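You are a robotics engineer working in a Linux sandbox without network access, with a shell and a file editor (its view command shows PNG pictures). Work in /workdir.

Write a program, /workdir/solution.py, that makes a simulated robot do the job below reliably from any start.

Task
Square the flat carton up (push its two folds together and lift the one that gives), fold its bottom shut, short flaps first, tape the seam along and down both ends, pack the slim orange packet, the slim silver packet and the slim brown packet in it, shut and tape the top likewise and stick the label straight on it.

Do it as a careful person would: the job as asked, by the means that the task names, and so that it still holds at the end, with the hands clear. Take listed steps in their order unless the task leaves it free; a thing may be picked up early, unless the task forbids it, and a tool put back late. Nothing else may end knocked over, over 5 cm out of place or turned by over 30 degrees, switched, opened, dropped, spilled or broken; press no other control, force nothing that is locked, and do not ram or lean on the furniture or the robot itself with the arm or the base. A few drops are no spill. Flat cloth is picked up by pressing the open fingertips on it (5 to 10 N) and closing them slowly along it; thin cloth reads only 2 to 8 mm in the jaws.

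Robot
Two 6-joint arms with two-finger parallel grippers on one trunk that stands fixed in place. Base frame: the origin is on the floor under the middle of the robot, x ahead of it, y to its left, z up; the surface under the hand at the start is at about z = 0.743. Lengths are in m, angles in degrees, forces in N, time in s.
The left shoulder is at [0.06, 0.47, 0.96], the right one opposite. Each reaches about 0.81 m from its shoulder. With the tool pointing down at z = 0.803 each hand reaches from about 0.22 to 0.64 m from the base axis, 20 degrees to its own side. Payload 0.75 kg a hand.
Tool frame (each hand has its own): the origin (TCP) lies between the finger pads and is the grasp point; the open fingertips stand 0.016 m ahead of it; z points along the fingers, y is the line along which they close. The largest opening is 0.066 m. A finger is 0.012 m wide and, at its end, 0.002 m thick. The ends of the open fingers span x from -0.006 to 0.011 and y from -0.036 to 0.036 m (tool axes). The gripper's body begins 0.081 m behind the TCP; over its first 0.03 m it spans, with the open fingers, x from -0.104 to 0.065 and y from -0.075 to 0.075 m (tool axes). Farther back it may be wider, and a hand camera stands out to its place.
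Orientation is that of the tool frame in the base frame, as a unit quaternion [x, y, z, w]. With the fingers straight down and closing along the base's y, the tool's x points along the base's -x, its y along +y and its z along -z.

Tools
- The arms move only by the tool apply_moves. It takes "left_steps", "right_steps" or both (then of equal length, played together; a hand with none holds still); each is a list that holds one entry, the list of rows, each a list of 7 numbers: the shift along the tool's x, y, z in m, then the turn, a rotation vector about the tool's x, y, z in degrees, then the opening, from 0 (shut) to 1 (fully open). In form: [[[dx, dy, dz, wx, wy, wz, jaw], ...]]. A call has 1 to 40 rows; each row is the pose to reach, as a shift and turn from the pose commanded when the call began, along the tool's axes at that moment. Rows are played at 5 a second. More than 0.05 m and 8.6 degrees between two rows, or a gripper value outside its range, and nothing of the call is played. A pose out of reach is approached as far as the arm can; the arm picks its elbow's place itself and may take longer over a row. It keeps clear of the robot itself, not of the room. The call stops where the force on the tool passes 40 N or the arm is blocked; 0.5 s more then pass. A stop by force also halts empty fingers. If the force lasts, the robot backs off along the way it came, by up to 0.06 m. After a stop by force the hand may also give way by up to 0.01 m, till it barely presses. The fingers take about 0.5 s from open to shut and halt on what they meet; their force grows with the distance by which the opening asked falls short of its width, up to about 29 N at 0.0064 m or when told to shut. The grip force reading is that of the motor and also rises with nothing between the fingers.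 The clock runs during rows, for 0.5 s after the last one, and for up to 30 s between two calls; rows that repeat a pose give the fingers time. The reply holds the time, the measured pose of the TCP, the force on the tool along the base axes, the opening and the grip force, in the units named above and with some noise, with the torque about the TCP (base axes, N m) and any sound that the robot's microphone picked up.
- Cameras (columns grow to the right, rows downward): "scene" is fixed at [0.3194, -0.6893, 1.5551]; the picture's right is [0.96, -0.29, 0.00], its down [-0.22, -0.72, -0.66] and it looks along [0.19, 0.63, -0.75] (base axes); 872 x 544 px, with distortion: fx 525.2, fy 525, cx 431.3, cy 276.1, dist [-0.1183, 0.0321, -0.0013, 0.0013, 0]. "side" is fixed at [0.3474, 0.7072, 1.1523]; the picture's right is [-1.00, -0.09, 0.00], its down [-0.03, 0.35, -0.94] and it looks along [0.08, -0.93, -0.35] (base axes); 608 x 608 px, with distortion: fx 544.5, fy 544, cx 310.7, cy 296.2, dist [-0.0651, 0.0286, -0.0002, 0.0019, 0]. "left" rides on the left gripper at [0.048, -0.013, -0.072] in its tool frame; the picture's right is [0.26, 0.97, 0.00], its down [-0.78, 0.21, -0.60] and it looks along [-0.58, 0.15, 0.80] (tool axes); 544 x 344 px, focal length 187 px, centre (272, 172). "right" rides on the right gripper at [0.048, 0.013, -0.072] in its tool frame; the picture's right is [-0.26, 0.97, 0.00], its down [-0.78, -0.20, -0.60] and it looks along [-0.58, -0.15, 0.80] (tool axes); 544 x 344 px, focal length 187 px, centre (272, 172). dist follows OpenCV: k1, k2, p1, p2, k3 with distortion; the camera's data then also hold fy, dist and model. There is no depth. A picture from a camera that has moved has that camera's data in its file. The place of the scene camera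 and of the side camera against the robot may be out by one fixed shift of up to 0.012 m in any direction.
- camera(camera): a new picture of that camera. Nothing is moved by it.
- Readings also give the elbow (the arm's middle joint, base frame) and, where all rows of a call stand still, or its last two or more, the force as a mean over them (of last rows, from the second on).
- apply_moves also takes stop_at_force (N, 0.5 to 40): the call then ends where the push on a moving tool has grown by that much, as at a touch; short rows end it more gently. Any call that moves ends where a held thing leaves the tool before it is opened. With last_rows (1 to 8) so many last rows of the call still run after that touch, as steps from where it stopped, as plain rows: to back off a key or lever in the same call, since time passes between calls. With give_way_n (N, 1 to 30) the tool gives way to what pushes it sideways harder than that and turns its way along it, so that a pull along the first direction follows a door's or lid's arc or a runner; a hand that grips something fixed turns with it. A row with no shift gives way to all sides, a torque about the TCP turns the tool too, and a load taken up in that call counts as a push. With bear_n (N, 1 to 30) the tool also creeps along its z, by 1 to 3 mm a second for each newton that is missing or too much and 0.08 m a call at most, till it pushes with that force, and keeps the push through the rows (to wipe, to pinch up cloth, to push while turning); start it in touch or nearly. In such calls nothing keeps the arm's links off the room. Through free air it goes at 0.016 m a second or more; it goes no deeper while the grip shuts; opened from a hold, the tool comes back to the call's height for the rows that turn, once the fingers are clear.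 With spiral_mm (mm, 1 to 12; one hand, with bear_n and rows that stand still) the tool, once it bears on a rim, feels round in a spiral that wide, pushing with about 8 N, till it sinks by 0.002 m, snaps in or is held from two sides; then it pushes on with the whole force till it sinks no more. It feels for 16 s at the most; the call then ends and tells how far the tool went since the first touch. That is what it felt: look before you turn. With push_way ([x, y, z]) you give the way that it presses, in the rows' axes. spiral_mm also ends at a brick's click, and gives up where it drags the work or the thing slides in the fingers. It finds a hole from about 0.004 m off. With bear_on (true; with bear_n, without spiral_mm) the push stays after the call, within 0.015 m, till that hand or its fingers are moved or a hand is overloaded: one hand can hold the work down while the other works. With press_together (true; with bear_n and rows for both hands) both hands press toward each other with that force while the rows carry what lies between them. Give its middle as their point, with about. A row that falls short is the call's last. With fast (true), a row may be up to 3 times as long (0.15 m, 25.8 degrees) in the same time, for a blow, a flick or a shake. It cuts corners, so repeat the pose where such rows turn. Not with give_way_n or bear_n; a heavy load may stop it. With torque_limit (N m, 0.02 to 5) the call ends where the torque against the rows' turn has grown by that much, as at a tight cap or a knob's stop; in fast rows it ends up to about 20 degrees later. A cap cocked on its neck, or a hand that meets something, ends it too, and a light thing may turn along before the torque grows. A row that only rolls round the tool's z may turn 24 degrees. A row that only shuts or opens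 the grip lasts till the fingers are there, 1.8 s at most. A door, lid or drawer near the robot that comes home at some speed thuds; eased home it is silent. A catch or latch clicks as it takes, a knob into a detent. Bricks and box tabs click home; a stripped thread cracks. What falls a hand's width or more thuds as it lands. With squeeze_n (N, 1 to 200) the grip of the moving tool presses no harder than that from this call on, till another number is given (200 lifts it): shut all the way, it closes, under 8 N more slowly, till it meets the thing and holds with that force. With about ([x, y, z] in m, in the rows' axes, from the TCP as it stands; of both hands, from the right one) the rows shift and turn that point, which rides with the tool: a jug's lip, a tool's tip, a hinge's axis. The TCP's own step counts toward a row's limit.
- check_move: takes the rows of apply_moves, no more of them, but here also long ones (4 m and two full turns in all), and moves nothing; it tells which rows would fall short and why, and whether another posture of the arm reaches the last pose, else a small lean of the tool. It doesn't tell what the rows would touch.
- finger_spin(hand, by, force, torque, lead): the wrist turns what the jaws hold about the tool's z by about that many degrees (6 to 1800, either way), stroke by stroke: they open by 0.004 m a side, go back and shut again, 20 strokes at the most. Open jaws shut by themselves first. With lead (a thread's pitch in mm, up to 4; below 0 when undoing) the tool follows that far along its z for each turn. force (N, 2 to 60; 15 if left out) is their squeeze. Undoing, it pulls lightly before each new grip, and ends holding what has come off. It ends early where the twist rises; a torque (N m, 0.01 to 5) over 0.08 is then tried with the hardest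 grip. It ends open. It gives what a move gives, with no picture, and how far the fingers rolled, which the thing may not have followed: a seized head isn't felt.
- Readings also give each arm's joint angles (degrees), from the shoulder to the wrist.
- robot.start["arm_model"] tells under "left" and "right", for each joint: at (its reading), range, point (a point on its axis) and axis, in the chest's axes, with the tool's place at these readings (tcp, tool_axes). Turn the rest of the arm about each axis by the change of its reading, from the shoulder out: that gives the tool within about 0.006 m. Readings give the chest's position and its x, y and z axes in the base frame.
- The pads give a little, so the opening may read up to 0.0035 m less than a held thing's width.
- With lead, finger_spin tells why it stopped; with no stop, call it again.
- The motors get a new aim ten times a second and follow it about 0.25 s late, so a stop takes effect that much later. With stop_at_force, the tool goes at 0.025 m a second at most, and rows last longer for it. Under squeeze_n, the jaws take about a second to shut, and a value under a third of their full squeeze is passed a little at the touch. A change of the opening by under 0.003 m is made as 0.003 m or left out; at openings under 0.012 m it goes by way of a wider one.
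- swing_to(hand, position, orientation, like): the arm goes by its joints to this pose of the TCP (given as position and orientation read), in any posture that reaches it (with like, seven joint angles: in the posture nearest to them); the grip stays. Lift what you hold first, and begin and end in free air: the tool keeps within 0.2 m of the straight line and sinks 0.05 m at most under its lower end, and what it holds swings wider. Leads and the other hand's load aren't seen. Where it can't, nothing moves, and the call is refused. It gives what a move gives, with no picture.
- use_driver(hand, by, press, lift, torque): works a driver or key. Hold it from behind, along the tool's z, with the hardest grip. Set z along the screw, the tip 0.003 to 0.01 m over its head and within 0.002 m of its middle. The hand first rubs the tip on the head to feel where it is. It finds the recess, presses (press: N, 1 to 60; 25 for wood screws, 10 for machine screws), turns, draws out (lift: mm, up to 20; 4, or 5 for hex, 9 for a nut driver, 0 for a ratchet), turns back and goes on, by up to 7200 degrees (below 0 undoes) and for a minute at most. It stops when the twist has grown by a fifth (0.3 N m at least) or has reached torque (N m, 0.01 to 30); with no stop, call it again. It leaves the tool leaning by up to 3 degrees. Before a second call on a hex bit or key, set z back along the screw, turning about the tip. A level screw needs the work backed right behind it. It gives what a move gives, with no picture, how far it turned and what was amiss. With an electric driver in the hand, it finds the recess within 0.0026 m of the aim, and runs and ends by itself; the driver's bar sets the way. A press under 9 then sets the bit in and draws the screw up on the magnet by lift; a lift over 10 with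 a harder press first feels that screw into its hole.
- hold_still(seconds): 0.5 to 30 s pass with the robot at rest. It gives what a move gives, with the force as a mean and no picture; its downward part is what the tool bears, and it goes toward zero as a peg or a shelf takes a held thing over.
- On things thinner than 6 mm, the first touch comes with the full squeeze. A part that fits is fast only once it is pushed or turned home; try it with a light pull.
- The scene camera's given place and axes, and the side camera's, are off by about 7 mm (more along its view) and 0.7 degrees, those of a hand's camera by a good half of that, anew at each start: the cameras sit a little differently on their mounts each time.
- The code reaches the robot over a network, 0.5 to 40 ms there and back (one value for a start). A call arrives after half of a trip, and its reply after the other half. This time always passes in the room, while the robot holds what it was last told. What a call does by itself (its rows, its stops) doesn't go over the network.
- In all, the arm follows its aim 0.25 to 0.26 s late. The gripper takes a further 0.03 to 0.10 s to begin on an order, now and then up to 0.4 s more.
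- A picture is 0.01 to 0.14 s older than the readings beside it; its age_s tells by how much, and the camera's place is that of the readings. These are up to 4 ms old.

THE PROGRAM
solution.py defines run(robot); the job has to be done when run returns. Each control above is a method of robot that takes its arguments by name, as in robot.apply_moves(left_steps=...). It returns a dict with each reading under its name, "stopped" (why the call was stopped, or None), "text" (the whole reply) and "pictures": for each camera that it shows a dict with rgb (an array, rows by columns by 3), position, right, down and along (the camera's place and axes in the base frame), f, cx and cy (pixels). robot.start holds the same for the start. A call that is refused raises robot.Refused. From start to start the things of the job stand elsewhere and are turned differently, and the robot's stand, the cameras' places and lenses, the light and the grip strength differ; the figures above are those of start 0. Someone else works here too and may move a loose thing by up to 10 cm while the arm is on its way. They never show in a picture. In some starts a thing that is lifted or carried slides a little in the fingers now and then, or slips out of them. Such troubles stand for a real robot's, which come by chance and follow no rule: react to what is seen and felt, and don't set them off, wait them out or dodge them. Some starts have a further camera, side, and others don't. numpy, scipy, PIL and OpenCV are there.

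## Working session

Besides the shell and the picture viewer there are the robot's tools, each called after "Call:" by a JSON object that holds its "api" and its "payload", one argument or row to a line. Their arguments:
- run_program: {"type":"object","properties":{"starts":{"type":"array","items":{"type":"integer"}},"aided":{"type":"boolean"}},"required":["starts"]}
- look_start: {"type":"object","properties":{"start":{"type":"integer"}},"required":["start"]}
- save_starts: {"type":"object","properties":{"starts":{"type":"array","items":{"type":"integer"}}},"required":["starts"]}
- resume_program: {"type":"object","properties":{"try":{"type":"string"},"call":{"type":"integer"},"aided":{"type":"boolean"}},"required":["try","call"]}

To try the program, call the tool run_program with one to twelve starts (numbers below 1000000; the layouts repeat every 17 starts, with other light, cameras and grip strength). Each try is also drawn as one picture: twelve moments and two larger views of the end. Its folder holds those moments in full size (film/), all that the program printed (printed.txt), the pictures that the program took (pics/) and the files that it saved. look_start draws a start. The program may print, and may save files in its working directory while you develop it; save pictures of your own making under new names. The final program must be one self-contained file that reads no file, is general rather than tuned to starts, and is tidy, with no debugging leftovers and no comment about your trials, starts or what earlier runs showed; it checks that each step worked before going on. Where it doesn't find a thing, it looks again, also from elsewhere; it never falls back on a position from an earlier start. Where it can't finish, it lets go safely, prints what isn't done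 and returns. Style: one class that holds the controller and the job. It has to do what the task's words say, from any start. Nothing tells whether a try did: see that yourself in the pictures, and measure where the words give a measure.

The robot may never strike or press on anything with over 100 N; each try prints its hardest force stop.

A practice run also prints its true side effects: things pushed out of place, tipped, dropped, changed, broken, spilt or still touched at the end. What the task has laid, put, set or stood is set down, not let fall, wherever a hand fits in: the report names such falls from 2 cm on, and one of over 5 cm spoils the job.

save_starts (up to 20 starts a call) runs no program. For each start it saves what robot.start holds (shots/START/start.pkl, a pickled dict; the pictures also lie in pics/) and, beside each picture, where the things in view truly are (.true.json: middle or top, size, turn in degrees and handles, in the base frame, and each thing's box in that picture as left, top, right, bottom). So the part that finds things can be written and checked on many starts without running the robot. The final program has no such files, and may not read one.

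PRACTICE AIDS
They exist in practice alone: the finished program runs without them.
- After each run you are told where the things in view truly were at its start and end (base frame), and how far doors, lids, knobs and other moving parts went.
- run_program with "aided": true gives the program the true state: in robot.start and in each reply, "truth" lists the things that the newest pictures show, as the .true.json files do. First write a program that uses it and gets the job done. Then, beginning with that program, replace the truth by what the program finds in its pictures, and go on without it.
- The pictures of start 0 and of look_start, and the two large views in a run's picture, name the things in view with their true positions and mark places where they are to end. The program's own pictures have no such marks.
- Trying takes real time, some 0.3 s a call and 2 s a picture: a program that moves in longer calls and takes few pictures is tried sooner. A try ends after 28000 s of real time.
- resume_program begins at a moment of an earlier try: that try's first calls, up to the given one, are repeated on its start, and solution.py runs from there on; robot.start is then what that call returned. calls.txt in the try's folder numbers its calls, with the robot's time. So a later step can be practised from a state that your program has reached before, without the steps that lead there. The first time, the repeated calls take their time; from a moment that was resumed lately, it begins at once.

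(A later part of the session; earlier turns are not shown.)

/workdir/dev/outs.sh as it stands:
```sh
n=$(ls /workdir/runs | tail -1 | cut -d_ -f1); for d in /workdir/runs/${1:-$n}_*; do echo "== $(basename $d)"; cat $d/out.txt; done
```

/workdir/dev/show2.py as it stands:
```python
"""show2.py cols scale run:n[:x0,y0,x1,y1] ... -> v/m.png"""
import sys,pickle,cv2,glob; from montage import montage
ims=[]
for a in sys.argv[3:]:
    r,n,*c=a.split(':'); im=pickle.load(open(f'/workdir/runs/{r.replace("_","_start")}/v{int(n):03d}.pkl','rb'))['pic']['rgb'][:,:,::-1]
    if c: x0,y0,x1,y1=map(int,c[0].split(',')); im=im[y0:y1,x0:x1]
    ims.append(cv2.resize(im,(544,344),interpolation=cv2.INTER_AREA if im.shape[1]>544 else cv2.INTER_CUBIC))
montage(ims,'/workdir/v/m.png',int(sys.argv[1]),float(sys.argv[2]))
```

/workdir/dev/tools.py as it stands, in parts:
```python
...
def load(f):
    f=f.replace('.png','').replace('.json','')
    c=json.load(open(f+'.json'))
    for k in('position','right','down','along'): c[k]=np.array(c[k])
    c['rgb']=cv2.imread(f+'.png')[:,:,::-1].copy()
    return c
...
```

```bash
cd /workdir/dev; cat L; cat brief.sh; cat /workdir/solution.py; cat full.py; wc -l sol.py; sed -n 1005,1215p sol.py
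```

```text
#!/bin/sh
awk -v a=$2 -v b=$3 '$1+0>0{n=$1} n>=a && n<=b' /workdir/runs/$(echo $1 | sed s/_/_start/)/log.txt | grep -v -E " (left|right|scene)$" | cut -c1-${4:-210}
sh /workdir/dev/outs.sh $1 | grep -E "^==|^!!|^Couldn|GAVE|EXC|>>|labelled [0-9]+ True|room (-|0\.[0-2])|room \S+ (-|0\.[0-2])|^CK [0-9]+ 13" | grep -v -E "roll:[0-9]+ move heard: snap(, rip)?$" | cut -c1-190 | awk '/^== /{n=0} {n++; if(n<'${2:-16}') print}'
import sys, traceback
def run(robot):
    sys.path.insert(0,'/workdir/dev')
    src=open('/workdir/dev/exp.py').read()
    open('exp_used.py','w').write(src)
    g={}
    out=sys.stdout; sys.stdout=open('out.txt','w',buffering=1)
    try:
        exec(compile(src,'exp.py','exec'),g)
        g['run'](robot)
    except Exception:
        print('EXC',[f'{f.name}:{f.lineno}' for f in traceback.extract_tb(sys.exc_info()[2])][2:],traceback.format_exc().splitlines()[-1][:200]); print(traceback.format_exc()[-80:],file=out)
    sys.stdout=out
from devrun import *
def run(robot): Dev(robot).go()
1480 sol.py
        frames[:2] = [lying @ shift(0, -HALF_WIDTH, RIM) @ turn(X, 10) @ shift(0, HALF_WIDTH, -RIM)]
        self.lead_by_flap(frames + self.to_spot(standing), lambda: self.find_lying([self.skew]), grip)

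    def place_box(self, grip):
        self.lead_by_flap(self.to_spot(self.box), self.find_box, grip)

    # ------------------------------------------------------------ the flaps

    def top(self):
        """The frame of the seam's middle."""
        return self.box @ shift(z=HINGE)

    def short_tip(self, hand, angle, extra, up=0.0, off=0.002):
        """Shut fingertips on a short flap: the left hand has the near one, the right hand the far one.

        They push off centre, the way that squares the carton up.
        """
        end, stages = -SIDE[hand], (0, 45, 90, 120, 150)
        radii, leans, rolls = {"left": ((0.072, 0.063, 0.052, 0.045, 0.045), (30, 26, 18, 12, 5), (-15,) * 5),
                               "right": ((0.066, 0.059, 0.051, 0.045, 0.045), (-5, -5, 15, 18, 18),
                                         (30, 22, 19, 19, 19))}[hand]
        radius, lean, roll = (np.interp(angle, stages, values) for values in (radii, leans, rolls))
        if hand == "right":
            off += np.interp(angle, (0, 30 + extra), (0.011 + extra / 2000, 0.001))
            lean += 300 * up
        point = (end * (0.122 - radius * sin(angle) + off * cos(angle)),
                 end * np.interp(angle, (10, 70), (0.02, 0.013)), radius * cos(angle) + off * sin(angle) - 0.004 + up)
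        return tip_at(self.top(), point, turn(X, roll) @ turn(Y, -lean - extra) @ aim(-Z, -end * Y))

    def fold_short_flaps(self, leans):
        """Bend both short flaps deep into the box and hold them, so that they spring back to level."""
        def bend(start, end, newtons):
            self.push = {hand: newtons * self.box[:3, :3] @ (SIDE[hand] * cos(end), 0, -sin(end)) for hand in HANDS}
            self.move(speed=0.08, **{hand: [self.short_tip(hand, angle, extra) for angle in np.linspace(start, end, 5)]
                                     for hand in HANDS})

        extra = leans["right"]
        self.jaw = {hand: 0.0 for hand in HANDS}
        self.travel(**{hand: self.short_tip(hand, 0, extra, 0.05, 0.018) for hand in HANDS})
        self.require(self.find_box() < 0.015, "the box was moved")
        self.move(**{hand: self.short_tip(hand, 0, extra, off=0.016) for hand in HANDS})
        for angle in range(0, 150, 30):
            bend(angle, angle + 30, 4)
            self.require(self.lag() < 0.06, "the short flaps catch on the long ones")
        self.wait(10)
        bend(150, 110, 1)
        bend(110, 70, 0)
        self.move(**{hand: self.short_tip(hand, 45, extra, 0.075) for hand in HANDS})
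        self.flaps_up = 2

    def seam_tip(self, hand, y, z, roll, lean, finger=0):
        axes = turn(X, -SIDE[hand] * roll) @ aim((sin(lean), 0, -cos(lean)), -X)
        return tip_at(self.top(), (-0.04, SIDE[hand] * y, z), axes, finger)

    def spread_long_flaps(self):
        """Bend the long flaps outward a little, out of the short ones' way."""
        def hands(*points):
            return {hand: [self.seam_tip(hand, y, z, 22, 15) for y, z in points] for hand in HANDS}

        self.jaw = {hand: 0.0 for hand in HANDS}
        self.travel(**{hand: tools[0] for hand, tools in hands((0.06, 0.115)).items()})
        self.require(self.find_box() < 0.015, "the box was moved")
        self.move(**hands((0.06, 0.1), (0.06, 0.068), (0.105, 0.062)))
        self.wait(2)
        self.move(**hands((0.065, 0.068), (0.065, 0.115)))

    def fold_long_flaps(self, extra):
        """Fold both long flaps down; the left hand then opens over the seam and holds the two."""
        rolls, leans = {"left": (40, 15), "right": (50, 45)}, {"left": 35, "right": extra["right"]}

        def tool(hand, angle, radius=None, off=0.003):
            radius = radius or np.interp(angle, (45, 90), (0.068, 0.055))
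            return self.seam_tip(hand, 0.087 - radius * sin(angle) + off * cos(angle),
                                 radius * cos(angle) + off * sin(angle), np.interp(angle, (0, 90), rolls[hand]),
                                 leans[hand])

        self.jaw = {hand: 0.0 for hand in HANDS}
        self.travel(**{hand: tool(hand, 0, 0.12, 0.05) for hand in HANDS})
        self.require(self.find_box() < 0.025, "the box was moved")
        self.move(**{hand: tool(hand, 0, off=0.02) for hand in HANDS})
        for end in range(15, 91, 15):
            self.push = {hand: -4 * self.box[:3, :3] @ (0, SIDE[hand] * cos(end), sin(end)) for hand in HANDS}
            self.move(speed=0.08, **{hand: [tool(hand, angle) for angle in range(end - 15, end + 1, 5)]
                                     for hand in HANDS})
            self.require(self.lag() < 0.05, "the long flaps catch on the short ones")
        self.move(speed=0.04, left=self.seam_tip("left", 0.04, 0.003, 12, 35))
        self.jaw["left"] = 1.0
        self.move(speed=0.06, left=self.seam_tip("left", 0.035, 0.003, 12, 35, 1))
        self.push["left"] = -10 * Z
        self.move(left=[self.seam_tip("left", 0.035, 0.003, roll, 35, 1) for roll in (9, 6, 3, 0, 0)])
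        self.push["right"] = 0 * Z
        self.move(right=self.seam_tip("right", 0.15, 0.06, 45, leans["right"]))
        self.flaps_up = 0

    # ------------------------------------------------------------ the tape

    def find_gun(self, views, reach, yaws):
        """Find the tape gun on the table, within reach of where it is thought to be; gives how far off that was."""
        known, shifts = self.gun, np.arange(-reach, reach, 0.008)
        frame = self.search(GUN, known, views, shifts, shifts, yaws, 0.007)[0]
        frame, support = self.fit(GUN, frame, views, ON_THE_LEVEL, (0.01, 0.005, 0.003))
        self.require(support > 30, "the tape gun isn't in sight")
        self.lay_gun(frame)
        return gap(known, frame)[0]

    def lay_gun(self, frame):
        self.gun = frame
        self.obstacles["tape roll"] = (frame @ shift(0.094, 0.027), np.array([0.05, 0.05, 0.035]))

    def measure_hold(self):
        """See how the gun hangs in the fingers."""
        if self.room:
            return
        self.require(self.width("right") > 0.012, "the tape gun slipped from the fingers")
        views, gun = self.look(*HANDS, "scene"), self.tool("right") @ inverse(self.hold)
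        gun, support = max((self.fit(GUN, gun @ turn(Y, sag), views, (10, 1, 6, 2, 12, 3), (0.012, 0.006, 0.003))
                            for sag in (0, -8, 8, -18)), key=lambda found: found[1])
        self.require(support > 20, "the tape gun hangs amiss")
        self.hold = inverse(gun) @ self.tool("right")

    def grasp_gun(self, lean, spin):
        self.hold, self.jaw["right"] = aim((sin(lean), 0, -cos(lean)), cos(spin) * X), 0.8
        self.travel(right=shift(z=0.14) @ self.gun @ self.hold @ shift(z=-0.04))
        self.require(self.room or self.find_gun(self.look("right", "scene"), 0.12, range(-30, 31, 6)) < 0.025,
                     "the tape gun was moved")
        self.move(right=[shift(z=0.04) @ self.gun @ self.hold, self.gun @ self.hold])
        self.settle("right")
        self.grip("right", 0)
        self.require(0.015 < self.width("right") < 0.028, "the fingers missed the gun's handle")
        del self.obstacles["tape roll"]
        if self.gun_home is None:
            self.gun_home = self.gun

    def slide_gun(self, goal, grip):
        """Take the gun by its handle and slide it over the table."""
        self.grasp_gun(*grip["right"])
        self.move(speed=0.08, right=[blend(self.gun, goal, share) @ self.hold for share in np.linspace(0, 1, 9)])
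        self.lay_gun(goal)
        self.let_go("right")

    def bring_gun(self, goal):
        """Look for the gun and see to it that it lies at a goal."""
        self.gun = pose((0.46, -0.44, self.table + GUN_HEIGHT))
        self.find_gun(self.view_table("right"), 0.24, range(0, 360, 8))
        if np.any(np.greater(gap(self.gun, goal), (0.02, 10))):
            self.perform(self.slide_gun, GUN_GRIPS, goal)

    def take_gun(self):
        """Lift the gun level: the hand leans so far that the handle's end lies against it."""
        self.grasp_gun(35, 0)
        self.hold, self.push["right"] = aim((sin(GUN_SAG), 0, -cos(GUN_SAG)), X), 3 * Z
        self.lift("right", *(shift(z=height) @ self.gun @ self.hold for height in (0.03, 0.28)))
        self.measure_hold()

    def gun_at(self, x, z, pitch):
        """The tool pose that has the gun's roller at a point in the seam's plane."""
        return self.top() @ pose((x, 0, z), aim(-Y, (cos(pitch), 0, -sin(pitch)))) @ pose(-ROLLER) @ self.hold

    def roll(self, *stations):
        """Lead the roller through stations: x, z, the gun's pitch, and the push along x and z."""
        for x, z, pitch, ahead, up in stations:
            self.push["right"] = (3 + up) * Z + ahead * self.box[:3, 0]
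            self.move(speed=0.08, about=at(inverse(self.hold), ROLLER), right=[self.gun_at(x, z, pitch)] * 3)

    def tape_seam(self, pitch):
        """Run one strip up the far wall, along the seam and down the near wall, and cut it."""
        low = pitch["right"]
        self.travel(right=shift(-0.03, -0.17, 0.02) @ self.gun_at(0.17, 0, 80))
        self.move(right=shift(y=-0.09) @ self.gun_at(0.17, 0, 80))
        self.roll((0.16, -0.045, 80, 0, 0))
        self.measure_hold()
        self.roll((0.135, -0.045, 80, 0, 0), (0.113, -0.045, 80, -6, 0), (0.115, -0.008, 80, -6, 0),
                  (0.128, -0.002, 80, 0, 0), (0.13, 0.018, 80, 0, 1), (0.112, 0.02, 80, 0, 0))
        self.measure_hold()
        self.roll((0.115, 0.014, 80, 0, -6), (0.06, 0.014, 80, 0, -6))
        self.push["left"] = 0 * Z
        self.move(left=[self.seam_tip("left", 0.035, 0.02, 0, 35, 1)] * 4)
        self.jaw["left"] = 0.0
        self.move(left=self.seam_tip("left", 0.065, 0.02, 32, 22))
        self.push["left"] = -10 * Z
        self.move(left=[self.seam_tip("left", 0.065, 0.002, 32, 22)] * 4)
        self.roll((-0.1, 0.014, 50, 0, -7), (-0.12, 0.014, 45, 0, -7), (-0.13, 0.016, 30, 0, 0),
                  (-0.143, 0.01, low + 3, 0, 0))
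        self.measure_hold()
        self.roll((-0.142, -0.006, low, 0, 0), (-0.133, -0.006, low, 4, 0),
                  *((-0.127, z, low, 7, 0) for z in (-0.006, -0.02, -0.04)))
        self.roll(*((-0.118, -0.025, tilt, 7, 0) for tilt in (32, 42, 52)), (-0.23, -0.02, 50, 0, 0))
        self.travel(right=shift(0, -0.16, 0.08) @ self.goal("right"))

    def tape_marks(self, top, views):
        """For points up the near wall, along the seam and down the far wall: whether a view shows tape there."""
        depths = np.arange(-0.03, -0.002, 0.006)
        marks = []
        for points, normal in ((block((-HALF_LENGTH,), (0,), depths), -X),
                               (block(np.linspace(-0.114, 0.114, 39), (0,), (0.002,)), Z),
                               (block((HALF_LENGTH,), (0,), depths[::-1]), X)):
            marks.append(np.zeros(len(points), bool))
            for view, side in itertools.product(views, (-Y, Y)):
                eye, rows = self.eye(view), at(top, [points + 0.01 * side, points + 0.042 * side])
                on, beside = sample(view["tint"], project(view, eye, rows)).sum(axis=2)
                facing = unit(at(inverse(top), eye[:3, 3]) - points) @ normal > 0.2
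                marks[-1] |= facing & (beside > 0.4) & (on > beside + 0.08)
        return np.hstack(marks)

    def is_taped(self):
        """Look at the seam from its sides and from beyond both its ends; gives whether the tape has no gap."""
        self.view_box()
        views, top = self.look(*HANDS, "scene"), self.top()
        for hand, side in SIDE.items():
            views += self.look_from(hand, at(top, (-side * 0.195, side * 0.11, 0.08)), at(top, (-side * 0.1, 0, -0.02)))
        marks = self.tape_marks(top, views + self.look("scene"))
```

```bash
cd /workdir/dev; sed -n 1215,1480p sol.py
```

```text
        marks = self.tape_marks(top, views + self.look("scene"))
        return np.all(marks[:-1] | marks[1:])

    # ------------------------------------------------------------ the packets

    def find_packet(self, colour, views, reach, yaws):
        """Find a packet on the table, within reach of where it is thought to be; gives how far off that was."""
        feeder, half = self.obstacles["feeder"]
        self.overlook(at(feeder, block(*zip(-half, half))), views, colour)
        known = self.packet
        self.packet, score = self.pinpoint([(PACKET, colour)], known, views, reach, yaws)
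        self.require(score * np.sqrt(len(views)) > 0.33, f"the {colour} packet isn't in sight")
        return gap(known, self.packet)[0]

    def pack(self, colour, side, option):
        """Take a packet by its sides and lay it lengthwise in the box, a little to one side of the middle."""
        off_centre, spin, lean = option["left"]
        held = turn(Z, spin) @ shift(-off_centre)

        def grasp(frame, up, lean=lean):
            return tip_at(frame, (0, 0, 0.008 + up), aim((sin(lean), 0, -cos(lean)), -X))

        self.jaw["left"] = 1.0
        self.obstacles["box"] = (self.box, np.array([HALF_LENGTH, HALF_WIDTH, RIM]) + 0.015)
        self.travel(left=grasp(self.packet @ held, 0.2))
        self.move(left=grasp(self.packet @ held @ shift(-0.04), 0.1, 8))
        self.require(self.room or self.find_packet(colour, self.look("left"), 0.1, range(-16, 17, 8)) < 0.025,
                     f"the {colour} packet was moved")
        packet = self.packet @ held
        self.move(left=grasp(packet, 0.025))
        self.settle("left")
        self.move(speed=0.05, left=grasp(packet, 0))
        self.grip("left", 0, 9)
        self.require(0.04 < self.width("left") < 0.06, f"the fingers missed the {colour} packet")
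        self.lift("left", grasp(packet, 0.1), shift(min(0.0, 0.45 - packet[0, 3])) @ grasp(packet, 0.21))
        del self.obstacles["box"]
        self.travel(speed=0.12, left=grasp(self.floor() @ shift(-0.065), 0.24))
        self.find_box()
        bed = self.floor() @ shift(y=0.005 * side)
        self.move(left=[grasp(bed @ shift(-0.03), 0.18), grasp(bed, 0.09), grasp(bed, 0.035)])
        self.settle("left")
        self.move(speed=0.05, left=grasp(bed, 0.009))
        self.require(self.width("left") > 0.04, f"the {colour} packet slipped from the fingers")
        self.grip("left", 0.058)
        self.move(left=[grasp(self.floor(), 0.09), grasp(self.floor() @ shift(-0.05), 0.2)])

    def rake(self, lean):
        """Draw a packet toward the robot with the open fingers, clear of the label feeder."""
        packet = self.packet @ turn(Z, 90)
        packet = packet @ turn(Z, 180 * (packet[0, 0] < 0))

        def tool(x, z):
            return tip_at(packet, (x, 0, z), aim((sin(lean["left"]), 0, -cos(lean["left"])), X))

        self.jaw["left"] = 1.0
        self.travel(left=tool(-0.02, 0.13))
        self.move(speed=0.06, left=[tool(0.03, 0.04), tool(0.042, 0.025), tool(0.042, 0.006), tool(-0.035, 0.006)])
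        self.move(left=[tool(-0.025, 0.03), tool(-0.04, 0.13)])

    def floor(self):
        return self.box @ shift(z=0.0075 - TAPED)

    def find_packed(self, colour):
        """Look into the box; gives whether the packet is in it."""
        self.view_box()
        views = self.look_from("right", at(self.box, (-0.01, -0.02, 0.17)), self.floor()[:3, 3])
        self.packet, score = self.pinpoint([(PACKET, "orange")], self.floor(), views, 0.066, range(-90, 90, 9))
        if colour != "orange":
            shade = "pale" if colour == "silver" else colour
            self.overlook(at(self.packet, PACKET), views, shade)
            self.packet, score = self.pinpoint([(PACKET, shade)], self.floor(), views, 0.066, range(-90, 90, 9))
        return score > 0.38

    def shove(self, side, spin):
        """Push the packet in the middle of the box squarely against a long wall, to make room for the next."""
        along, across, _ = at(inverse(self.box), self.packet[:3, 3])
        behind = np.clip(side * across - 0.032, -0.07, 0)

        def tool(x, y, z=0.012):
            tip, body = (along + x, side * y, z), np.array([0.022 * cos(spin["right"]), 0, z + 0.115])
            return tip_at(self.floor(), tip, aim(tip - body, cos(spin["right"]) * X))

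        self.jaw["right"] = 0.0
        self.travel(right=tool(0, behind, 0.22))
        self.move(right=tool(0, behind, 0.04))
        self.settle("right")
        self.move(speed=0.05, right=[tool(0, behind), tool(0, 0.018), tool(0, -0.005)])
        for x, depth in ((0.04, 0.024), (-0.04, 0.03), (0.04, 0.03)):
            self.move(speed=0.06, right=[tool(x, y) for y in (-0.005, depth, depth, -0.005)])
        self.move(right=[tool(0, 0, 0.04), tool(0, 0, 0.22)])

    # ------------------------------------------------------------ the label

    def find_label(self, views, reach):
        """Find the label on its feeder, within reach of where it is thought to be; gives how far off that was."""
        known = self.label
        frame, score = self.pinpoint([(LABEL, "white")], pose(known[:3, 3]), views, reach, range(-60, 61, 8))
        self.require(score > 0.3, "the label isn't in sight")
        self.label = frame
        self.obstacles["feeder"] = (frame @ shift(0.015, 0, -LABEL_HEIGHT / 2), np.array([0.072, 0.06, 0.04]))
        return gap(known, frame)[0]

    def is_labelled(self):
        """Step back and see whether the label lies straight on the box."""
        self.view_box()
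        label, score = self.pinpoint([(LABEL, "pale")], self.box @ LABEL_PLACE, self.look(*HANDS, "scene"), 0.04,
                                     range(-30, 31, 6))
        return score > 0.4 and gap(label, self.box)[1] < 8

    def label_tip(self, frame, x, z, tilt):
        return tip_at(frame, (x, 0, z), aim((cos(tilt), 0, -sin(tilt)), -Y))

    def dab(self, frame, x, y):
        """Press the shut right fingertips on a point."""
        def tool(z):
            return tip_at(frame, (x, y, z), turn(X, 25) @ aim(-Z, -Y))

        self.push["right"] = 0 * Z
        self.move(right=[shift(z=0.02) @ self.goal("right")] * 2)
        self.travel(right=tool(0.03))
        self.move(speed=0.06, right=tool(0))
        self.press(right=-5 * Z)

    def stick_label(self, tilt):
        """Peel the label off the feeder by its free end, lay it lengthwise on a top flap and press it down."""
        tilt, place = tilt["left"], self.box @ LABEL_PLACE
        self.jaw = {"left": 0.45, "right": 0.0}
        self.travel(left=self.label_tip(self.label, -0.09, 0.07, tilt + 15))
        self.require(self.room or self.find_label(self.look("left", "scene"), 0.1) < 0.015, "the label was moved")
        self.move(left=self.label_tip(self.label, -0.075, 0, tilt))
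        self.move(speed=0.05, left=self.label_tip(self.label, -0.04, 0, tilt))
        self.grip("left", 0)
        self.move(speed=0.05, left=[self.label_tip(self.label, -0.04, z, tilt - 5) for z in (0.015, 0.14)])
        self.travel(left=self.label_tip(place, -0.027, 0.1, tilt - 5))
        self.move(speed=0.05, left=[self.label_tip(place, x, z, tilt + more) for x, z, more in
                                    ((-0.027, 0.048, -5), (-0.032, 0.035, -4), (-0.037, 0.02, -2), (-0.04, 0.006, 2))])
        self.dab(place, 0.03, 0)
        self.jaw["left"] = 0.2
        self.move(left=[self.label_tip(place, -0.04, 0.012, tilt + 2)] * 2)
        self.move(speed=0.05, left=self.label_tip(place, -0.09, 0.015, tilt + 2))
        self.move(left=self.label_tip(place, -0.17, 0.07, tilt + 10))
        for x, y in ((0, 0), (-0.025, 0), (-0.047, 0.024), (-0.047, -0.024), (0.047, -0.024), (0.047, 0.024)):
            self.dab(place, x, y)

    # ------------------------------------------------------------ the job

    def get_bearings(self):
        self.survey()
        self.gun_ready = pose((0.45, -0.47, self.table + GUN_HEIGHT), turn(Z, 55))
        self.label = shift(0.55, 0.25, self.table + LABEL_HEIGHT)

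    def find_feeder(self):
        self.find_label(self.view_table("left"), 0.26)

    def open_carton(self):
        if self.tries and self.check_lying() > 15:
            return
        if min(self.rehearse(step, LEANS)[1] for step in (self.open_up, self.square_up)) < 0.3:
            self.perform(self.draw_near, (10, 20, 30, 40))
            self.check_lying()
        self.perform(self.open_up, LEANS)
        self.require(self.check_lying() > 15, "the carton stays flat")

    def square_carton(self):
        if self.tries:
            self.open_carton()
        self.perform(self.square_up, LEANS)
        self.require(self.check_lying() > 78, "the carton isn't square")

    def stand_carton(self):
        if not (self.tries and self.stands()):
            self.perform(self.stand_up, FLAP_GRIPS)
            self.require(self.stands(), "the carton doesn't stand")

    def seal(self):
        """Shut the upper flaps, short ones first, and tape the seam."""
        if self.tries and not self.flaps_up and self.is_taped():
            return
        self.bring_gun(self.gun_ready)
        self.ready_box()
        if self.tries and self.flaps_up == 4:
            self.spread_long_flaps()
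            self.ready_box()
        if self.flaps_up:
            self.perform(self.fold_short_flaps, (0, 5, 10, -5, 15))
            self.ready_box()
        self.perform(self.fold_long_flaps, (0, 10, -10, 20))
        self.view_box(["right"])
        self.take_gun()
        self.perform(self.tape_seam, (12, 16, 20, 24))
        self.set_down("right")
        self.press(left=0 * Z)
        self.require(self.is_taped(), "the tape has a gap")

    def return_gun(self):
        self.rise(0.3)
        self.bring_gun(self.gun_home)

    def right_box(self):
        if self.bottom_up():
            self.perform(self.turn_over, SIDE_GRIPS)
            self.require(not self.bottom_up(), "the box is still upside down")

    def pack_packet(self, colour, side):
        if self.tries and self.find_packed(colour):
            return
        self.ready_box()
        for _ in range(3):
            self.packet = shift(0.42, 0.24, self.table)
            self.find_packet(colour, self.view_table("left"), 0.24, range(-90, 90, 9))
            if gap(self.packet, self.label)[0] > 0.18 or self.rehearse(self.pack, PACKET_GRIPS, colour, side)[1] > 0.5:
                break
            self.perform(self.rake, (25, 35, 15))
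        self.perform(self.pack, PACKET_GRIPS, colour, side)
        self.require(self.find_packed(colour), f"the {colour} packet isn't in the box")

    def make_room(self, colour, side):
        self.require(not self.tries or self.find_packed(colour), f"the {colour} packet isn't in sight")
        self.perform(self.shove, (0, 180), side)
        self.require(self.find_packed(colour) and side * at(inverse(self.box), self.packet[:3, 3])[1] > 0.048,
                     f"the {colour} packet doesn't lie along the wall")

    def label_box(self):
        if not self.is_labelled():
            self.find_feeder()
            self.perform(self.stick_label, (20, 25, 30))
            self.require(self.is_labelled(), "the label isn't straight on the box")

    def steps(self):
        return [("find the carton", self.get_bearings), ("find the label", self.find_feeder),
                ("open the carton", self.open_carton), ("square it up", self.square_carton),
                ("stand it up", self.stand_carton), ("shut and tape the bottom", self.seal),
                ("put the tape gun back", self.return_gun), ("turn the box over", self.right_box),
                ("pack the orange packet", self.pack_packet, "orange", 1),
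                ("push it aside", self.make_room, "orange", 1),
                ("pack the silver packet", self.pack_packet, "silver", -1),
                ("push it aside", self.make_room, "silver", -1),
                ("pack the brown packet", self.pack_packet, "brown", 0),
                ("shut and tape the top", self.seal), ("put the tape gun back", self.return_gun),
                ("stick the label on", self.label_box)]

    def succeeds(self, name, step, *arguments):
        try:
            step(*arguments)
        except (RuntimeError, self.robot.Refused) as trouble:
            print(f"Couldn't {name}: {trouble}")
            return False
        return True

    def achieve(self, *step):
        """Try a step, and again after each mishap; gives whether it was done in the end."""
        for self.tries in range(5):
            if self.succeeds(*step):
                return True
            any(self.succeeds("draw back", self.recover) for _ in range(3))
        return False

    def work(self):
        steps = self.steps()
        while steps and self.achieve(*steps[0]):
            steps.pop(0)
        print("Not done: " + "; ".join(step[0] for step in steps) if steps else "The parcel is finished.")


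def run(robot):
    CartonPacker(robot).work()
```

```bash
cd /workdir/dev; ./L 066_13 605 650 260; ls /workdir/runs/066_start13/ /workdir/runs/066_start13/pics | tail -30
```

```text
605 grasp_gun:1127 travel | r e -1,0,-1 F -3,2,-0 w53 | c 0.455,-0.005,0.789 y-25 t90 w89 b90,90,90,90 t90,90,89,90
608 grasp_gun:1130 move | r e -1,0,1 F -2,-0,2 w53 | c 0.455,-0.005,0.789 y-25 t90 w89 b90,90,90,90 t90,90,89,90
609 grasp_gun:1131 settle | r e 2,-1,0 F -1,1,1 w53 | c 0.455,-0.005,0.789 y-25 t90 w89 b90,90,90,90 t90,90,89,90
610 grasp_gun:1131 settle | r e -3,1,-2 F 0,-1,0 w53 | c 0.455,-0.005,0.789 y-25 t90 w89 b90,90,90,90 t90,90,89,90
611 grasp_gun:1131 settle | r e 2,-1,2 F -1,1,-1 w53 | c 0.455,-0.005,0.789 y-25 t90 w89 b90,90,90,90 t90,90,89,90
612 grasp_gun:1132 grip | r e 3,-1,3 F -1,1,-0 w22 | c 0.455,-0.005,0.789 y-25 t90 w89 b90,90,90,90 t90,90,89,90
613 lift:569 move | r e 0,-2,-1 F 1,-1,-3 w22 | c 0.455,-0.005,0.789 y-25 t90 w89 b90,90,90,90 t90,90,89,90
614 lift:569 move | r e 0,-3,-0 F 1,0,-6 w22 | c 0.455,-0.005,0.789 y-25 t90 w89 b90,90,90,90 t90,90,89,90
618 tape_seam:1172 travel | r e -19,-31,-1 F 0,-0,0 w0 | c 0.455,-0.005,0.789 y-25 t90 w89 b90,90,90,90 t90,90,86,88 heard: thud stopped in row 20 (right hand): the held thing left the tool; the commanded pose is now the measured one
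619 recover:591 press | l e 1,-3,12 F 0,-1,2 w66 | r e 0,1,2 F 0,-0,-2 w66 | c 0.455,-0.005,0.789 y-25 t90 w89 b90,90,90,90 t90,89,70,78
620 recover:593 grip | r e 0,1,2 F -0,-0,-2 w66 | c 0.455,-0.005,0.789 y-25 t90 w89 b90,90,90,90 t90,89,70,78
621 rise:554 travel | l e -2,-1,11 F -1,0,-2 w66 | r e 0,1,2 F 0,-1,-2 w66 | c 0.455,-0.005,0.789 y-25 t90 w89 b90,90,90,90 t90,88,52,53
622 stand_by:563 travel | l e -1,0,7 F 2,-2,2 w66 | r e 1,-1,8 F 3,1,1 w66 | c 0.455,-0.005,0.789 y-25 t90 w89 b90,90,90,90 t90,88,52,53
623 recover:596 anchor | c 0.455,-0.005,0.789 y-25 t90 w89 b90,90,90,90 t90,88,52,53
624 recover:596 anchor | c 0.455,-0.005,0.789 y-25 t90 w89 b90,90,90,90 t90,88,52,53
625 rise:554 travel | l e -2,3,4 F -1,1,0 w66 | r e -2,-2,5 F 0,1,1 w66 | c 0.455,-0.005,0.789 y-25 t90 w89 b90,90,90,90 t90,88,52,53
626 stand_by:563 travel | l e 0,0,-1 F 1,1,2 w66 | r e -0,2,-0 F 1,0,2 w66 | c 0.455,-0.005,0.789 y-25 t90 w89 b90,90,90,90 t90,88,52,53
633 look_from:613 travel | l e 1,1,-3 F 0,1,1 w66 | c 0.455,-0.005,0.789 y-25 t90 w89 b90,90,90,90 t90,88,52,53
634 look_from:615 wait | c 0.455,-0.005,0.789 y-25 t90 w89 b90,90,90,90 t90,88,52,53
636 look_from:613 travel | r e -1,0,0 F -4,-1,0 w66 | c 0.455,-0.005,0.789 y-25 t90 w89 b90,90,90,90 t90,88,52,53
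637 look_from:615 wait | c 0.455,-0.005,0.789 y-25 t90 w89 b90,90,90,90 t90,88,52,53
640 look_from:613 travel | r e -0,-1,1 F 2,-0,1 w66 | c 0.455,-0.005,0.789 y-25 t90 w89 b90,90,90,90 t90,88,52,53
641 look_from:615 wait | c 0.455,-0.005,0.789 y-25 t90 w89 b90,90,90,90 t90,88,52,53
643 look_from:613 travel | r e 0,-0,-3 F -2,1,-2 w66 | c 0.455,-0.005,0.789 y-25 t90 w89 b90,90,90,90 t90,88,52,53
644 look_from:615 wait | c 0.455,-0.005,0.789 y-25 t90 w89 b90,90,90,90 t90,88,52,53
646 look_from:613 travel | r e -0,1,-3 F -2,-0,-1 w66 | c 0.455,-0.005,0.789 y-25 t90 w89 b90,90,90,90 t90,88,52,53
647 look_from:615 wait | c 0.455,-0.005,0.789 y-25 t90 w89 b90,90,90,90 t90,88,52,53
650 recover:591 press | l e 1,-0,0 F 0,-0,-0 w66 | r e 0,-0,-0 F 1,-0,0 w66 | c 0.455,-0.005,0.789 y-25 t90 w89 b90,90,90,90 t90,88,52,53
741_right.json
741_right.png
742_scene.json
742_scene.png
751_left.json
751_left.png
752_right.json
752_right.png
753_scene.json
753_scene.png
754_left.json
754_left.png
755_right.json
755_right.png
756_scene.json
756_scene.png
759_left.json
759_left.png
762_right.json
762_right.png
763_scene.json
763_scene.png
766_right.json
766_right.png
769_right.json
769_right.png
772_right.json
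772_right.png
773_scene.json
773_scene.png
```

```bash
cd /workdir/dev; ls /workdir/runs/066_start13/ | head -30; ls /workdir/runs/066_start13/pics | grep png | awk -F_ '$1>=605 && $1<=660' | tr '\n' ' '; tail -30 /workdir/runs/066_start13/out.txt | cut -c1-220
```

```text
calls.txt
exp_used.py
film
film.png
log.txt
out.txt
pics
printed.txt
sol_used.py
solution.py
state_101.pkl
state_120.pkl
state_135.pkl
state_269.pkl
state_293.pkl
state_324.pkl
state_381.pkl
state_397.pkl
state_441.pkl
state_459.pkl
state_537.pkl
state_70.pkl
state_80.pkl
v004.pkl
v005.pkl
v008.pkl
v011.pkl
v014.pkl
v017.pkl
v020.pkl
613_left.png 614_right.png 615_scene.png 617_left.png 618_right.png 619_scene.png 633_left.png 634_right.png 635_scene.png 637_right.png 638_scene.png 646_left.png 647_right.png 648_scene.png 658_left.png 659_right.png 660_scene.png   > tape_seam [12, 20] room 1.0 1.0
   >> 618 tape_seam:1172 travel heard: thud
   >> 618 tape_seam:1172 travel stopped in row 20 (right hand): the held thing left the tool; the commanded pose is now the measured one
!! 618 ['seal:1404', 'tape_seam:1172', 'travel:517'] c 0.455,-0.005,0.789 y-25 t90 w89 b90,90,90,90 t90,90,86,88
Couldn't shut and tape the top: stopped in row 20 (right hand): the held thing left the tool; the commanded pose is now the measured one
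  box 629 moved 2 err 2,-1 0.1 score 0.71 at 0.427,-0.083 -25
  tape 639 ...................#............#..#..#..........
  gun 649 moved 209 err -0,1 -0.8 score 0.38 353
  > slide_gun [(0, 180), (0, 180)] r@1127 far room 1.0 -99.0
!! 649 ['seal:1393', 'bring_gun:1150'] c 0.455,-0.005,0.789 y-25 t90 w89 b90,90,90,90 t90,88,52,53
Couldn't shut and tape the top: the work is out of reach
  box 660 moved 0 err 2,-1 0.2 score 0.71 at 0.427,-0.084 -25
  tape 670 ...................#............#..#.............
  gun 680 moved 210 err -0,0 -0.1 score 0.35 227
  > slide_gun [(0, 180), (0, 180)] r@1127 far room 1.0 -99.0
!! 680 ['seal:1393', 'bring_gun:1150'] c 0.455,-0.005,0.789 y-25 t90 w89 b90,90,90,90 t90,88,52,53
Couldn't shut and tape the top: the work is out of reach
  box 691 moved 0 err 2,-1 0.0 score 0.68 at 0.428,-0.084 -25
  tape 701 ..................#.............#..#.............
  gun 711 moved 210 err -0,0 -0.3 score 0.35 311
  > slide_gun [(0, 180), (0, 180)] r@1127 far room 1.0 -99.0
!! 711 ['seal:1393', 'bring_gun:1150'] c 0.455,-0.005,0.789 y-25 t90 w89 b90,90,90,90 t90,88,52,53
Couldn't shut and tape the top: the work is out of reach
  box 722 moved 0 err 2,-1 0.1 score 0.67 at 0.427,-0.084 -25
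  tape 732 .........#....................#.#..#..#..........
  gun 742 moved 209 err -0,1 -0.6 score 0.40 356
  > slide_gun [(0, 180), (0, 180)] r@1127 far room 1.0 -99.0
!! 742 ['seal:1393', 'bring_gun:1150'] c 0.455,-0.005,0.789 y-25 t90 w89 b90,90,90,90 t90,88,52,53
Couldn't shut and tape the top: the work is out of reach
GAVE UP 13
```

```bash
cd /workdir/dev; cat devrun.py; sed -n 1,110p sol.py
```

```text
"""dev wrapper round sol.CartonPacker: logging, truth comparison, checkpoints"""
import sys,os,re,pickle,time,traceback,types; sys.path.insert(0,'/workdir/dev')
import numpy as np
src=open('/workdir/dev/sol.py').read(); sol=types.ModuleType('sol'); exec(compile(src,'/workdir/dev/sol.py','exec'),sol.__dict__); globals().update({k:v for k,v in sol.__dict__.items() if k[0]!='_' and k!='run'})
np.set_printoptions(precision=3,suppress=True,linewidth=200,legacy='1.25')
f0=lambda a,k=0:','.join('%.*f'%(k,x) for x in a)
class Dev(CartonPacker):
    def __init__(s,robot,state=None):
        CartonPacker.__init__(s,robot); s.n=0; s.T={}
        if state: s.__dict__.update(pickle.load(open('/workdir/runs/%s/state_%d.pkl'%state,'rb')))
        s.fake=robot.__class__.__name__=='Fake'; s.note(robot.start); globals()['logf']=open('log.txt','w',buffering=1); open('sol_used.py','w').write(src)
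    def note(s,r):
        for t in r.get('truth') or []: s.T[t['name']]=t
    def save(s,tag=''):
        pickle.dump({k:v for k,v in s.__dict__.items() if k not in('robot','reading','logf','fake') and not callable(v)},open(f'state_{s.n}.pkl','wb')); print('CK',s.n,tag,'t',s.reading['time_s'],s.ang())
    def ang(s):
        T=s.T
        if 'flat carton' not in T: return ''
        g=lambda n:'%.0f'%T['flat carton '+n]['now'] if 'flat carton '+n in T else '?'; t=T['flat carton']
        return f"c {f0(t['centre'],3)} y{t['yaw']:.0f} t{t['tilt']} w{g('left wall')} "+' '.join(e[0]+','.join(g(f'{n} {e} flap') for n in('left','right','front','back')) for e in('bottom','top'))
    def call(s,control,**kw):
        if s.room: return s.reading
        s.n+=1; r=CartonPacker.call(s,control,**kw); s.note(r)
        st=[f for f in traceback.extract_stack() if f.filename.endswith('sol.py') and f.name not in('play','call','<listcomp>')]
        where=' '.join(f'{f.name}:{f.lineno}' for f in st[-2:-1])+' '+(st[-1].name if st else '')
        extra=[l for l in r['text'].split('\n') if not re.match(r'(left_|right_|chest|time_s|taken|stops so far|(left|right) joints allow)',l)]
        if control=='camera':
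            pickle.dump(dict(name=kw['camera'],pic=r['pictures'][kw['camera']],reading={k:v for k,v in s.reading.items() if k not in('pictures','truth')},T=dict(s.T),cal=(s.zero_error,s.mount_error,s.cast)),open(f'v{s.n:03d}.pkl','wb')) if not s.fake else 0
            print(s.n,where,kw['camera'],file=logf)
        else:
            print(s.n,where,*[f"| {h[0]} e {f0((s.tool(h)-s.goal(h))[:3,3]*1000)} F {f0(r[h+'_wrist_force'])} w{s.width(h)*1000:.0f}" for h in HANDS if h+'_steps' in kw],'|',s.ang(),*extra,file=logf)
        for l in extra:
            if 'heard: rip' not in l: print('   >>',s.n,where,l[:200])
        return r
    def order(s,h,q):
        T=CartonPacker.order(s,h,q); return tool_pose(h,q) if s.fake else T
    def rehearse(s,step,options,*a):
        f=step.__func__; twins=[]
        def g(self,*b): self.why={}; f(self,*b); twins.append(self)
        c,r=CartonPacker.rehearse(s,types.MethodType(g,s),options,*a); T={h:twins[list(options).index(c[h])] for h in HANDS}
        print('  >',f.__name__,*[x for x in a if np.ndim(x)==0],list(c.values()),*[T[h].why[h] for h in HANDS if T[h].room[h]<.5],'room',*['%.1f'%T[h].room[h] for h in HANDS]); return c,r
    def blame(s,h,t):
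        s.why[h]='%s@%s %s'%(h[0],[f.lineno for f in traceback.extract_stack() if f.filename.endswith('sol.py') and f.name not in('move','travel','solve','play','press','settle','grip')][-1],t)
    def solve(s,h,T):
        old=s.room and s.room[h]; q=CartonPacker.solve(s,h,T)
        if s.room and s.room[h]<old: s.blame(h,'far')
        return q
    def play(s,paths,**k):
        old=s.room and dict(s.room); CartonPacker.play(s,paths,**k)
        for h in paths if s.room else []:
            if s.room[h]<min(old[h],.5):
                q=min(paths[h],key=lambda q:s.room_at(h,q)); m=np.minimum(q-s.zero_error[h]-JOINT_MIN,JOINT_MAX-q+s.zero_error[h])/JOINT_SPARE
                s.blame(h,'jump' if s.room_at(h,q)>s.room[h]+1e-6 else f'q{m.argmin()+1}' if m.min()<s.room[h]+1e-6 else 'obst')
    def true_box(s):
        t=s.T['flat carton']; F=pose([*t['centre'][:2],s.box[2,3]],turn(Z,t['yaw']))
        return min([shift(*s.offset[:2])@F@shift(0,k*.0865)@turn(Z,a) for k in(-1,1) for a in(0,180)],key=lambda B:gap(B,s.box)[0]+gap(B,s.box)[1]/1000)
    def find_box(s):
        if s.fake or s.room: return 0
        s.best=-1; d=CartonPacker.find_box(s); B=s.true_box(); print('  box',s.n,'moved %.0f'%(d*1000),'err',f0((s.box-B)[:2,3]*1000),'%.1f'%(heading(s.box)-heading(B)),'score %.2f'%s.best,'at',f0(s.box[:2,3],3),round(heading(s.box))); return d
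    def adjust(s,flat,views):
        F,a=CartonPacker.adjust(s,flat,views); s.offset=F[:3,3]-s.T['flat carton']['centre']+[0,0,.0017]; print('  adjust',round(a,2),s.vs_flat(F),*[f0(s.zero_error[h],1) for h in HANDS]); return F,a
    def vs_flat(s,F):
        t=s.T.get('flat carton')
        return t and f"err {f0((F[:3,3]-t['centre']+[0,0,.0017])*1000)} {heading(F)-t['yaw']:.1f}"
    def search(s,*a,**k):
        r=CartonPacker.search(s,*a,**k); s.best=max(getattr(s,'best',-1),r[1]); s.scores=getattr(s,'scores',[])[-3:]+[r[1]]; return r
    def find_lying(s,skews):
        if s.fake or s.room: return 0
        s.best=-1; d=CartonPacker.find_lying(s,skews); print('  lying',s.n,s.vs_flat(s.flat),'skew',s.skew,'score %.2f'%s.best); return d
    def true_on_table(s,name,z=0,spin=0):
        t=s.T[name]; return pose([*np.add(t['centre'],s.offset)[:2],s.table+z],turn(Z,t['yaw']+spin))
    def true_gun(s): return s.true_on_table('red tape gun',.023)@shift(-.058,-.018)
    def slide_gun(s,goal,grip):
        CartonPacker.slide_gun(s,goal,grip)
        if s.fake and not s.room: t=s.T['red tape gun']; t['centre'][:2]=at(goal,(.058,.018,0))[:2]; t['yaw']=heading(goal)
    def find_gun(s,*a):
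        if s.fake: s.lay_gun(s.true_gun()); return 0
        s.best=-1; s.support=0; d=CartonPacker.find_gun(s,*a); E=inverse(s.true_gun())@s.gun; print('  gun',s.n,'moved %.0f'%(d*1000),'err',f0(E[:2,3]*1000),'%.1f'%heading(E),'score %.2f'%s.best,s.support); return d
    def fit(s,*a,**k):
        r=CartonPacker.fit(s,*a,**k); s.support=max(r[1],getattr(s,'support',0)); return r
    def held_gun(s):
        from core2 import gun_truth
        g=shift(-.058,-.018,.023); return pose(s.offset)@gun_truth(s.T['red tape gun'],s.tool('right')@inverse(s.hold))@g
    def measure_hold(s):
        if s.room or s.fake: return
        s.support=0; CartonPacker.measure_hold(s); G=s.held_gun(); M=s.tool('right')@inverse(s.hold)
        print('  hold',s.n,f0(s.hold[:3,3]*1000),'sag %.0f'%np.degrees(np.arctan2(s.hold[0,2],-s.hold[2,2])),'roller err',f0((at(inverse(G)@M,ROLLER)-ROLLER)*1000),'rot',f0(rotation_vector(inverse(G)@M),1),'n',s.support)
    def roll(s,*st):
        for x in st:
            CartonPacker.roll(s,x)
            if not(s.room or s.fake): print('    roller',x,f0(at(inverse(s.true_box()@shift(z=HINGE))@s.held_gun(),ROLLER)*1000),file=logf)
    cheat=False
    def find_packet(s,c,views,reach,yaws):
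        G=s.true_on_table(f'slim {c} packet'); old=s.packet
        if s.fake: s.packet=G; return 0
        s.best=-1
        try: d=CartonPacker.find_packet(s,c,views,reach,yaws)
        except RuntimeError:
            if not s.cheat: print('  packet',c,'not seen %.2f'%s.best); raise
        E=inverse(G)@s.packet; print('  packet',c,s.n,'err',f0(E[:2,3]*1000),'%.0f'%((heading(E)+90)%180-90),'score %.2f'%s.best)
        if s.cheat: s.packet=min(G,G@turn(Z,180),key=lambda P:gap(P,old)[1])
        return gap(old,s.packet)[0]
    def rake(s,*a):
        CartonPacker.rake(s,*a)
        if s.fake and not s.room:
            t=min([t for t in s.T.values() if 'packet' in t['name']],key=lambda t:np.linalg.norm(t['centre']-s.packet[:3,3])); t['centre'][:2]=(s.packet[:3,3]-.07*s.packet[:3,1]*np.sign(s.packet[0,1]))[:2]
    def find_label(s,views,reach):
        G=s.true_on_table('label',.075,90); s.best=-1
        if s.fake: s.pinpoint=lambda *a:(G,1)
        d=CartonPacker.find_label(s,views,reach); E=inverse(G)@s.label; print('  label',s.n,'err',f0(E[:2,3]*1000),'%.1f'%heading(E),'score %.2f'%s.best); return d
    def tape_marks(s,top,views):
        m=CartonPacker.tape_marks(s,top,views)|s.fake; print('  tape',s.n,''.join('.#'[int(x)] for x in m)); return m
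    def stands(s):
        if s.fake: s.rise(.33); s.stand_by(s.spot[:3,3]+.1*Z,.33); return True
        s.scores=[]; r=CartonPacker.stands(s); print('  stands',r,f0(s.scores,2)); return r
    def bottom_up(s):
        if s.fake: s.view_box(); return not s.flaps_up
        return CartonPacker.bottom_up(s)
    def find_packed(s,c):
        if s.fake: s.pinpoint=lambda *a:(s.floor()@shift(0,.05*(1 if c=='orange' else -1)),1)
        s.best=-1; r=CartonPacker.find_packed(s,c); B=inverse(s.true_box()); t=s.T[f'slim {c} packet']
        print('  inbox',s.n,c,'score %.2f'%(0 if s.fake else s.scores[-1]),'seen',f0(at(inverse(s.box),s.packet[:3,3])[:2]*1000),'true',f0(at(B,np.add(t['centre'],s.offset))*1000),'%.0f'%((t['yaw']-heading(s.box)+90)%180-90)); return r
    def is_labelled(s):
        if s.fake: s.view_box(); s.asked=getattr(s,'asked',0)+1; return s.asked>1
        r=CartonPacker.is_labelled(s); t=s.T['label']; print('  labelled',s.n,r,'score %.2f'%s.scores[-1],'true',f0(at(inverse(s.true_box()),np.add(t['centre'],s.offset))*1000),'%.0f'%((t['yaw']-heading(s.true_box()))%180-90)); return r
    def check_lying(s):
        r=CartonPacker.check_lying(s)
        if s.fake:
            s.skew=26 if s.skew<10 else 86
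            if s.skew>80: s.flat=s.flat@shift(.047)
        return s.skew
    def succeeds(s,name,step,*a):
        def g(*a):
            try: step(*a)
            except Exception as e: print('!!',s.n,[f'{f.name}:{f.lineno}' for f in traceback.extract_tb(e.__traceback__) if f.filename.endswith('sol.py') and f.name not in('perform','require','play')],s.ang()); raise
        if s.fake: step(*a); return True
        return CartonPacker.succeeds(s,name,g,*a)
    def go(s,first=0,last=99):
        if s.fake and not first:
            from fit_cam import flat_truth
            F=flat_truth(s.T); s.sight_flat=lambda:(F,[]); s.adjust=lambda *a:(F,1); s.cast={}; s.offset=np.zeros(3)
        if s.fake: s.look=lambda *a:[]
        for k,step in list(enumerate(s.steps()))[first:last+1]:
            if not s.achieve(*step): print('GAVE UP',k); return
            s.save(f'{k}:{step[1].__name__}')
    def require(s,c,t):
        if not(s.fake and 'fingers' in t): CartonPacker.require(s,c,t)
def resumed(robot,run):
    """find the checkpoint of that run number whose time matches"""
    import glob
    for f in glob.glob(f'/workdir/runs/{run}_start*/out.txt'):
        for l in open(f):
            m=re.match(r'CK (\d+) (\d+):\S+ t ([\d.]+)',l)
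            if m and abs(float(m[3])-robot.start['time_s'])<.16: return Dev(robot,(f.split('/')[-2],int(m[1]))),int(m[2])+1
    raise Exception('no checkpoint at %s'%robot.start['time_s'])
"""Set up a flat carton, tape its bottom, pack it, tape its top and label it.

Lengths are in m, angles in degrees, forces in N; poses are 4 x 4 matrices in the base frame.
"""
import copy
import itertools

import cv2
import numpy as np
from scipy.optimize import least_squares
from scipy.spatial.transform import Rotation

HANDS = ("left", "right")
SIDE = {"left": 1, "right": -1}
X, Y, Z = np.eye(3)

# The arms: link lengths, joint limits, and how their soft joints yield.
UPPER_ARM, FOREARM, HAND_LENGTH, ELBOW_CROOK = 0.3059, 0.300, 0.1998, 11.23
JOINT_MIN = np.array([-174, -103, 24, -174, 4, -174])
JOINT_MAX = np.array([174, 69.5, 177, 174, 125, 174])
JOINT_SPARE = np.array([3, 3, 14, 20, 11, 10])
JOINT_SENSE = {"left": np.array([-1, 1, 1, -1, 1, -1]), "right": np.ones(6)}
SHOULDER = {hand: np.array([0.06, 0.47 * SIDE[hand], 0.96]) for hand in HANDS}
FRICTION_LAG = np.array([0.2, 0.68, 0.47, 0.24, 0.18, 0.35])
YIELD_PER_NM = np.array([0.68, 0.28, 0.38, 0.72, 0.15, 4.5])
SAG_PER_LEVER = np.array([[0, 0, 0, 0], [3.3, 1.7, 1.0, 0.2], [0, 1.7, 0.7, 0],
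                          [0, 0, 2.5, 1.3], [0, 0, 1.6, 0.6], [0, 0, 0, -0.8]])
FINGERTIP = np.array([0.003, 0, 0.016])
OPENING = 0.066
HAND_BODY = np.array([*itertools.product((-0.03, 0.03), (-0.075, -0.03, 0.03, 0.075), (-0.081, -0.11)),
                      *itertools.product((-0.11, -0.07, 0.066), (-0.021, 0.021), (-0.09, -0.125)),
                      *itertools.product((-0.035, 0.035), (-0.035, 0.035), (-0.16, -0.23)),
                      *((0, side * y, z) for side in (-1, 1) for y, z in ((0.055, -0.02), (0.073, -0.05)))])

# The carton, from its middle: outer half length and width, flap hinge, shut face, end of the open flaps.
HALF_LENGTH, HALF_WIDTH, HINGE, TAPED, RIM = 0.123, 0.088, 0.051, 0.053, 0.136
BOARD_TINT = np.array([0.23, 0.33])
GLARE = {"orange": 0.4, "brown": 0.2, "silver": 0.8, "white": 1, "pale": 0.5}
ON_THE_LEVEL = (30, 30, 0, 0, 0, 10)
LEANS = (10, 15, 5, 20, 0, -10, -20, 25, 30, 35, 40, 45)
FLAP_GRIPS = tuple(itertools.product((15, 0, 30, -15, -30), (0, 180), (0, -0.05)))
SIDE_GRIPS = tuple(itertools.product((12, 17, 22), (10, 20, 30, 40), (0, 25, -25)))
GUN_GRIPS = tuple(itertools.product((0, 15, 30, -15, -30), (180, 0)))
PACKET_GRIPS = tuple(itertools.product((0, 0.015, 0.03), (0, 180, 170, 190), (20, 24, 28)))
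LOOKOUTS = {"left": ((0.3, 0.23, 0), (0.36, 0.35, 0.03), (0.44, 0.24, 0.08)),
            "right": ((0.4, -0.3, 0.04), (0.36, -0.5, 0.05), (0.46, -0.45, 0.09))}
NEARBY = np.arange(-0.13, 0.131, 0.01)


# ---------------------------------------------------------------- geometry

def sin(angle):
    return np.sin(np.radians(angle))


def cos(angle):
    return np.cos(np.radians(angle))


def unit(vectors):
    vectors = np.asarray(vectors, float)
    return vectors / (np.linalg.norm(vectors, axis=-1, keepdims=True) + 1e-12)


def pose(position=(0, 0, 0), axes=np.eye(3)):
    result = np.eye(4)
    result[:3, :3], result[:3, 3] = axes[:3, :3], position
    return result


def shift(x=0.0, y=0.0, z=0.0):
    return pose((x, y, z))


def turn(axis, angle=1.0):
    return pose(axes=cv2.Rodrigues(np.radians(angle) * np.asarray(axis, float))[0])


def nudge(six):
    """A small displacement given as a shift in mm and a rotation vector in degrees."""
    return pose(six[:3] / 1000, turn(six[3:]))


def inverse(frame):
    return pose(-frame[:3, :3].T @ frame[:3, 3], frame[:3, :3].T)


def at(frame, points):
    return np.asarray(points, float) @ frame[:3, :3].T + frame[:3, 3]


def aim(z_way, x_way):
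    """The orientation with its z along z_way and its x as near to x_way as can be."""
    z_way = unit(z_way)
    y_way = unit(np.cross(z_way, x_way))
    return pose(axes=np.stack([np.cross(y_way, z_way), y_way, z_way], axis=1))


def heading(frame):
    return np.degrees(np.arctan2(frame[1, 0], frame[0, 0]))


def rotation_vector(frame):
    return Rotation.from_matrix(frame[:3, :3]).as_rotvec(degrees=True)


def gap(first, second):
    """Distance and angle between two poses."""
    step = inverse(first) @ second
    return np.linalg.norm(step[:3, 3]), np.linalg.norm(rotation_vector(step))
```

```bash
cd /workdir/dev; ./py show2.py 2 1 066_13:617 066_13:639 066_13:642 066_13:648; ./py - <<'E'
import pickle
for n in (617,629,648):
    p=pickle.load(open(f'/workdir/runs/066_start13/v{n}.pkl','rb'))
    print(p['T']['red tape gun'])
E
```

```text
{'name': 'red tape gun', 'centre': [0.463, -0.419, 1.043], 'size': [0.307, 0.125, 0.058], 'yaw': 54.0, 'tilt': 3, 'foot_top_z': [1.007, 1.079], 'handles': [[0.422, -0.504, 1.047]]}
{'name': 'red tape gun', 'centre': [0.463, -0.419, 1.043], 'size': [0.307, 0.125, 0.058], 'yaw': 54.0, 'tilt': 3, 'foot_top_z': [1.007, 1.079], 'handles': [[0.422, -0.504, 1.047]]}
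{'name': 'red tape gun', 'centre': [0.633, -0.357, 0.766], 'size': [0.307, 0.125, 0.058], 'yaw': 100.0, 'tilt': 0, 'foot_top_z': [0.737, 0.795], 'handles': [[0.666, -0.447, 0.766]]}
```

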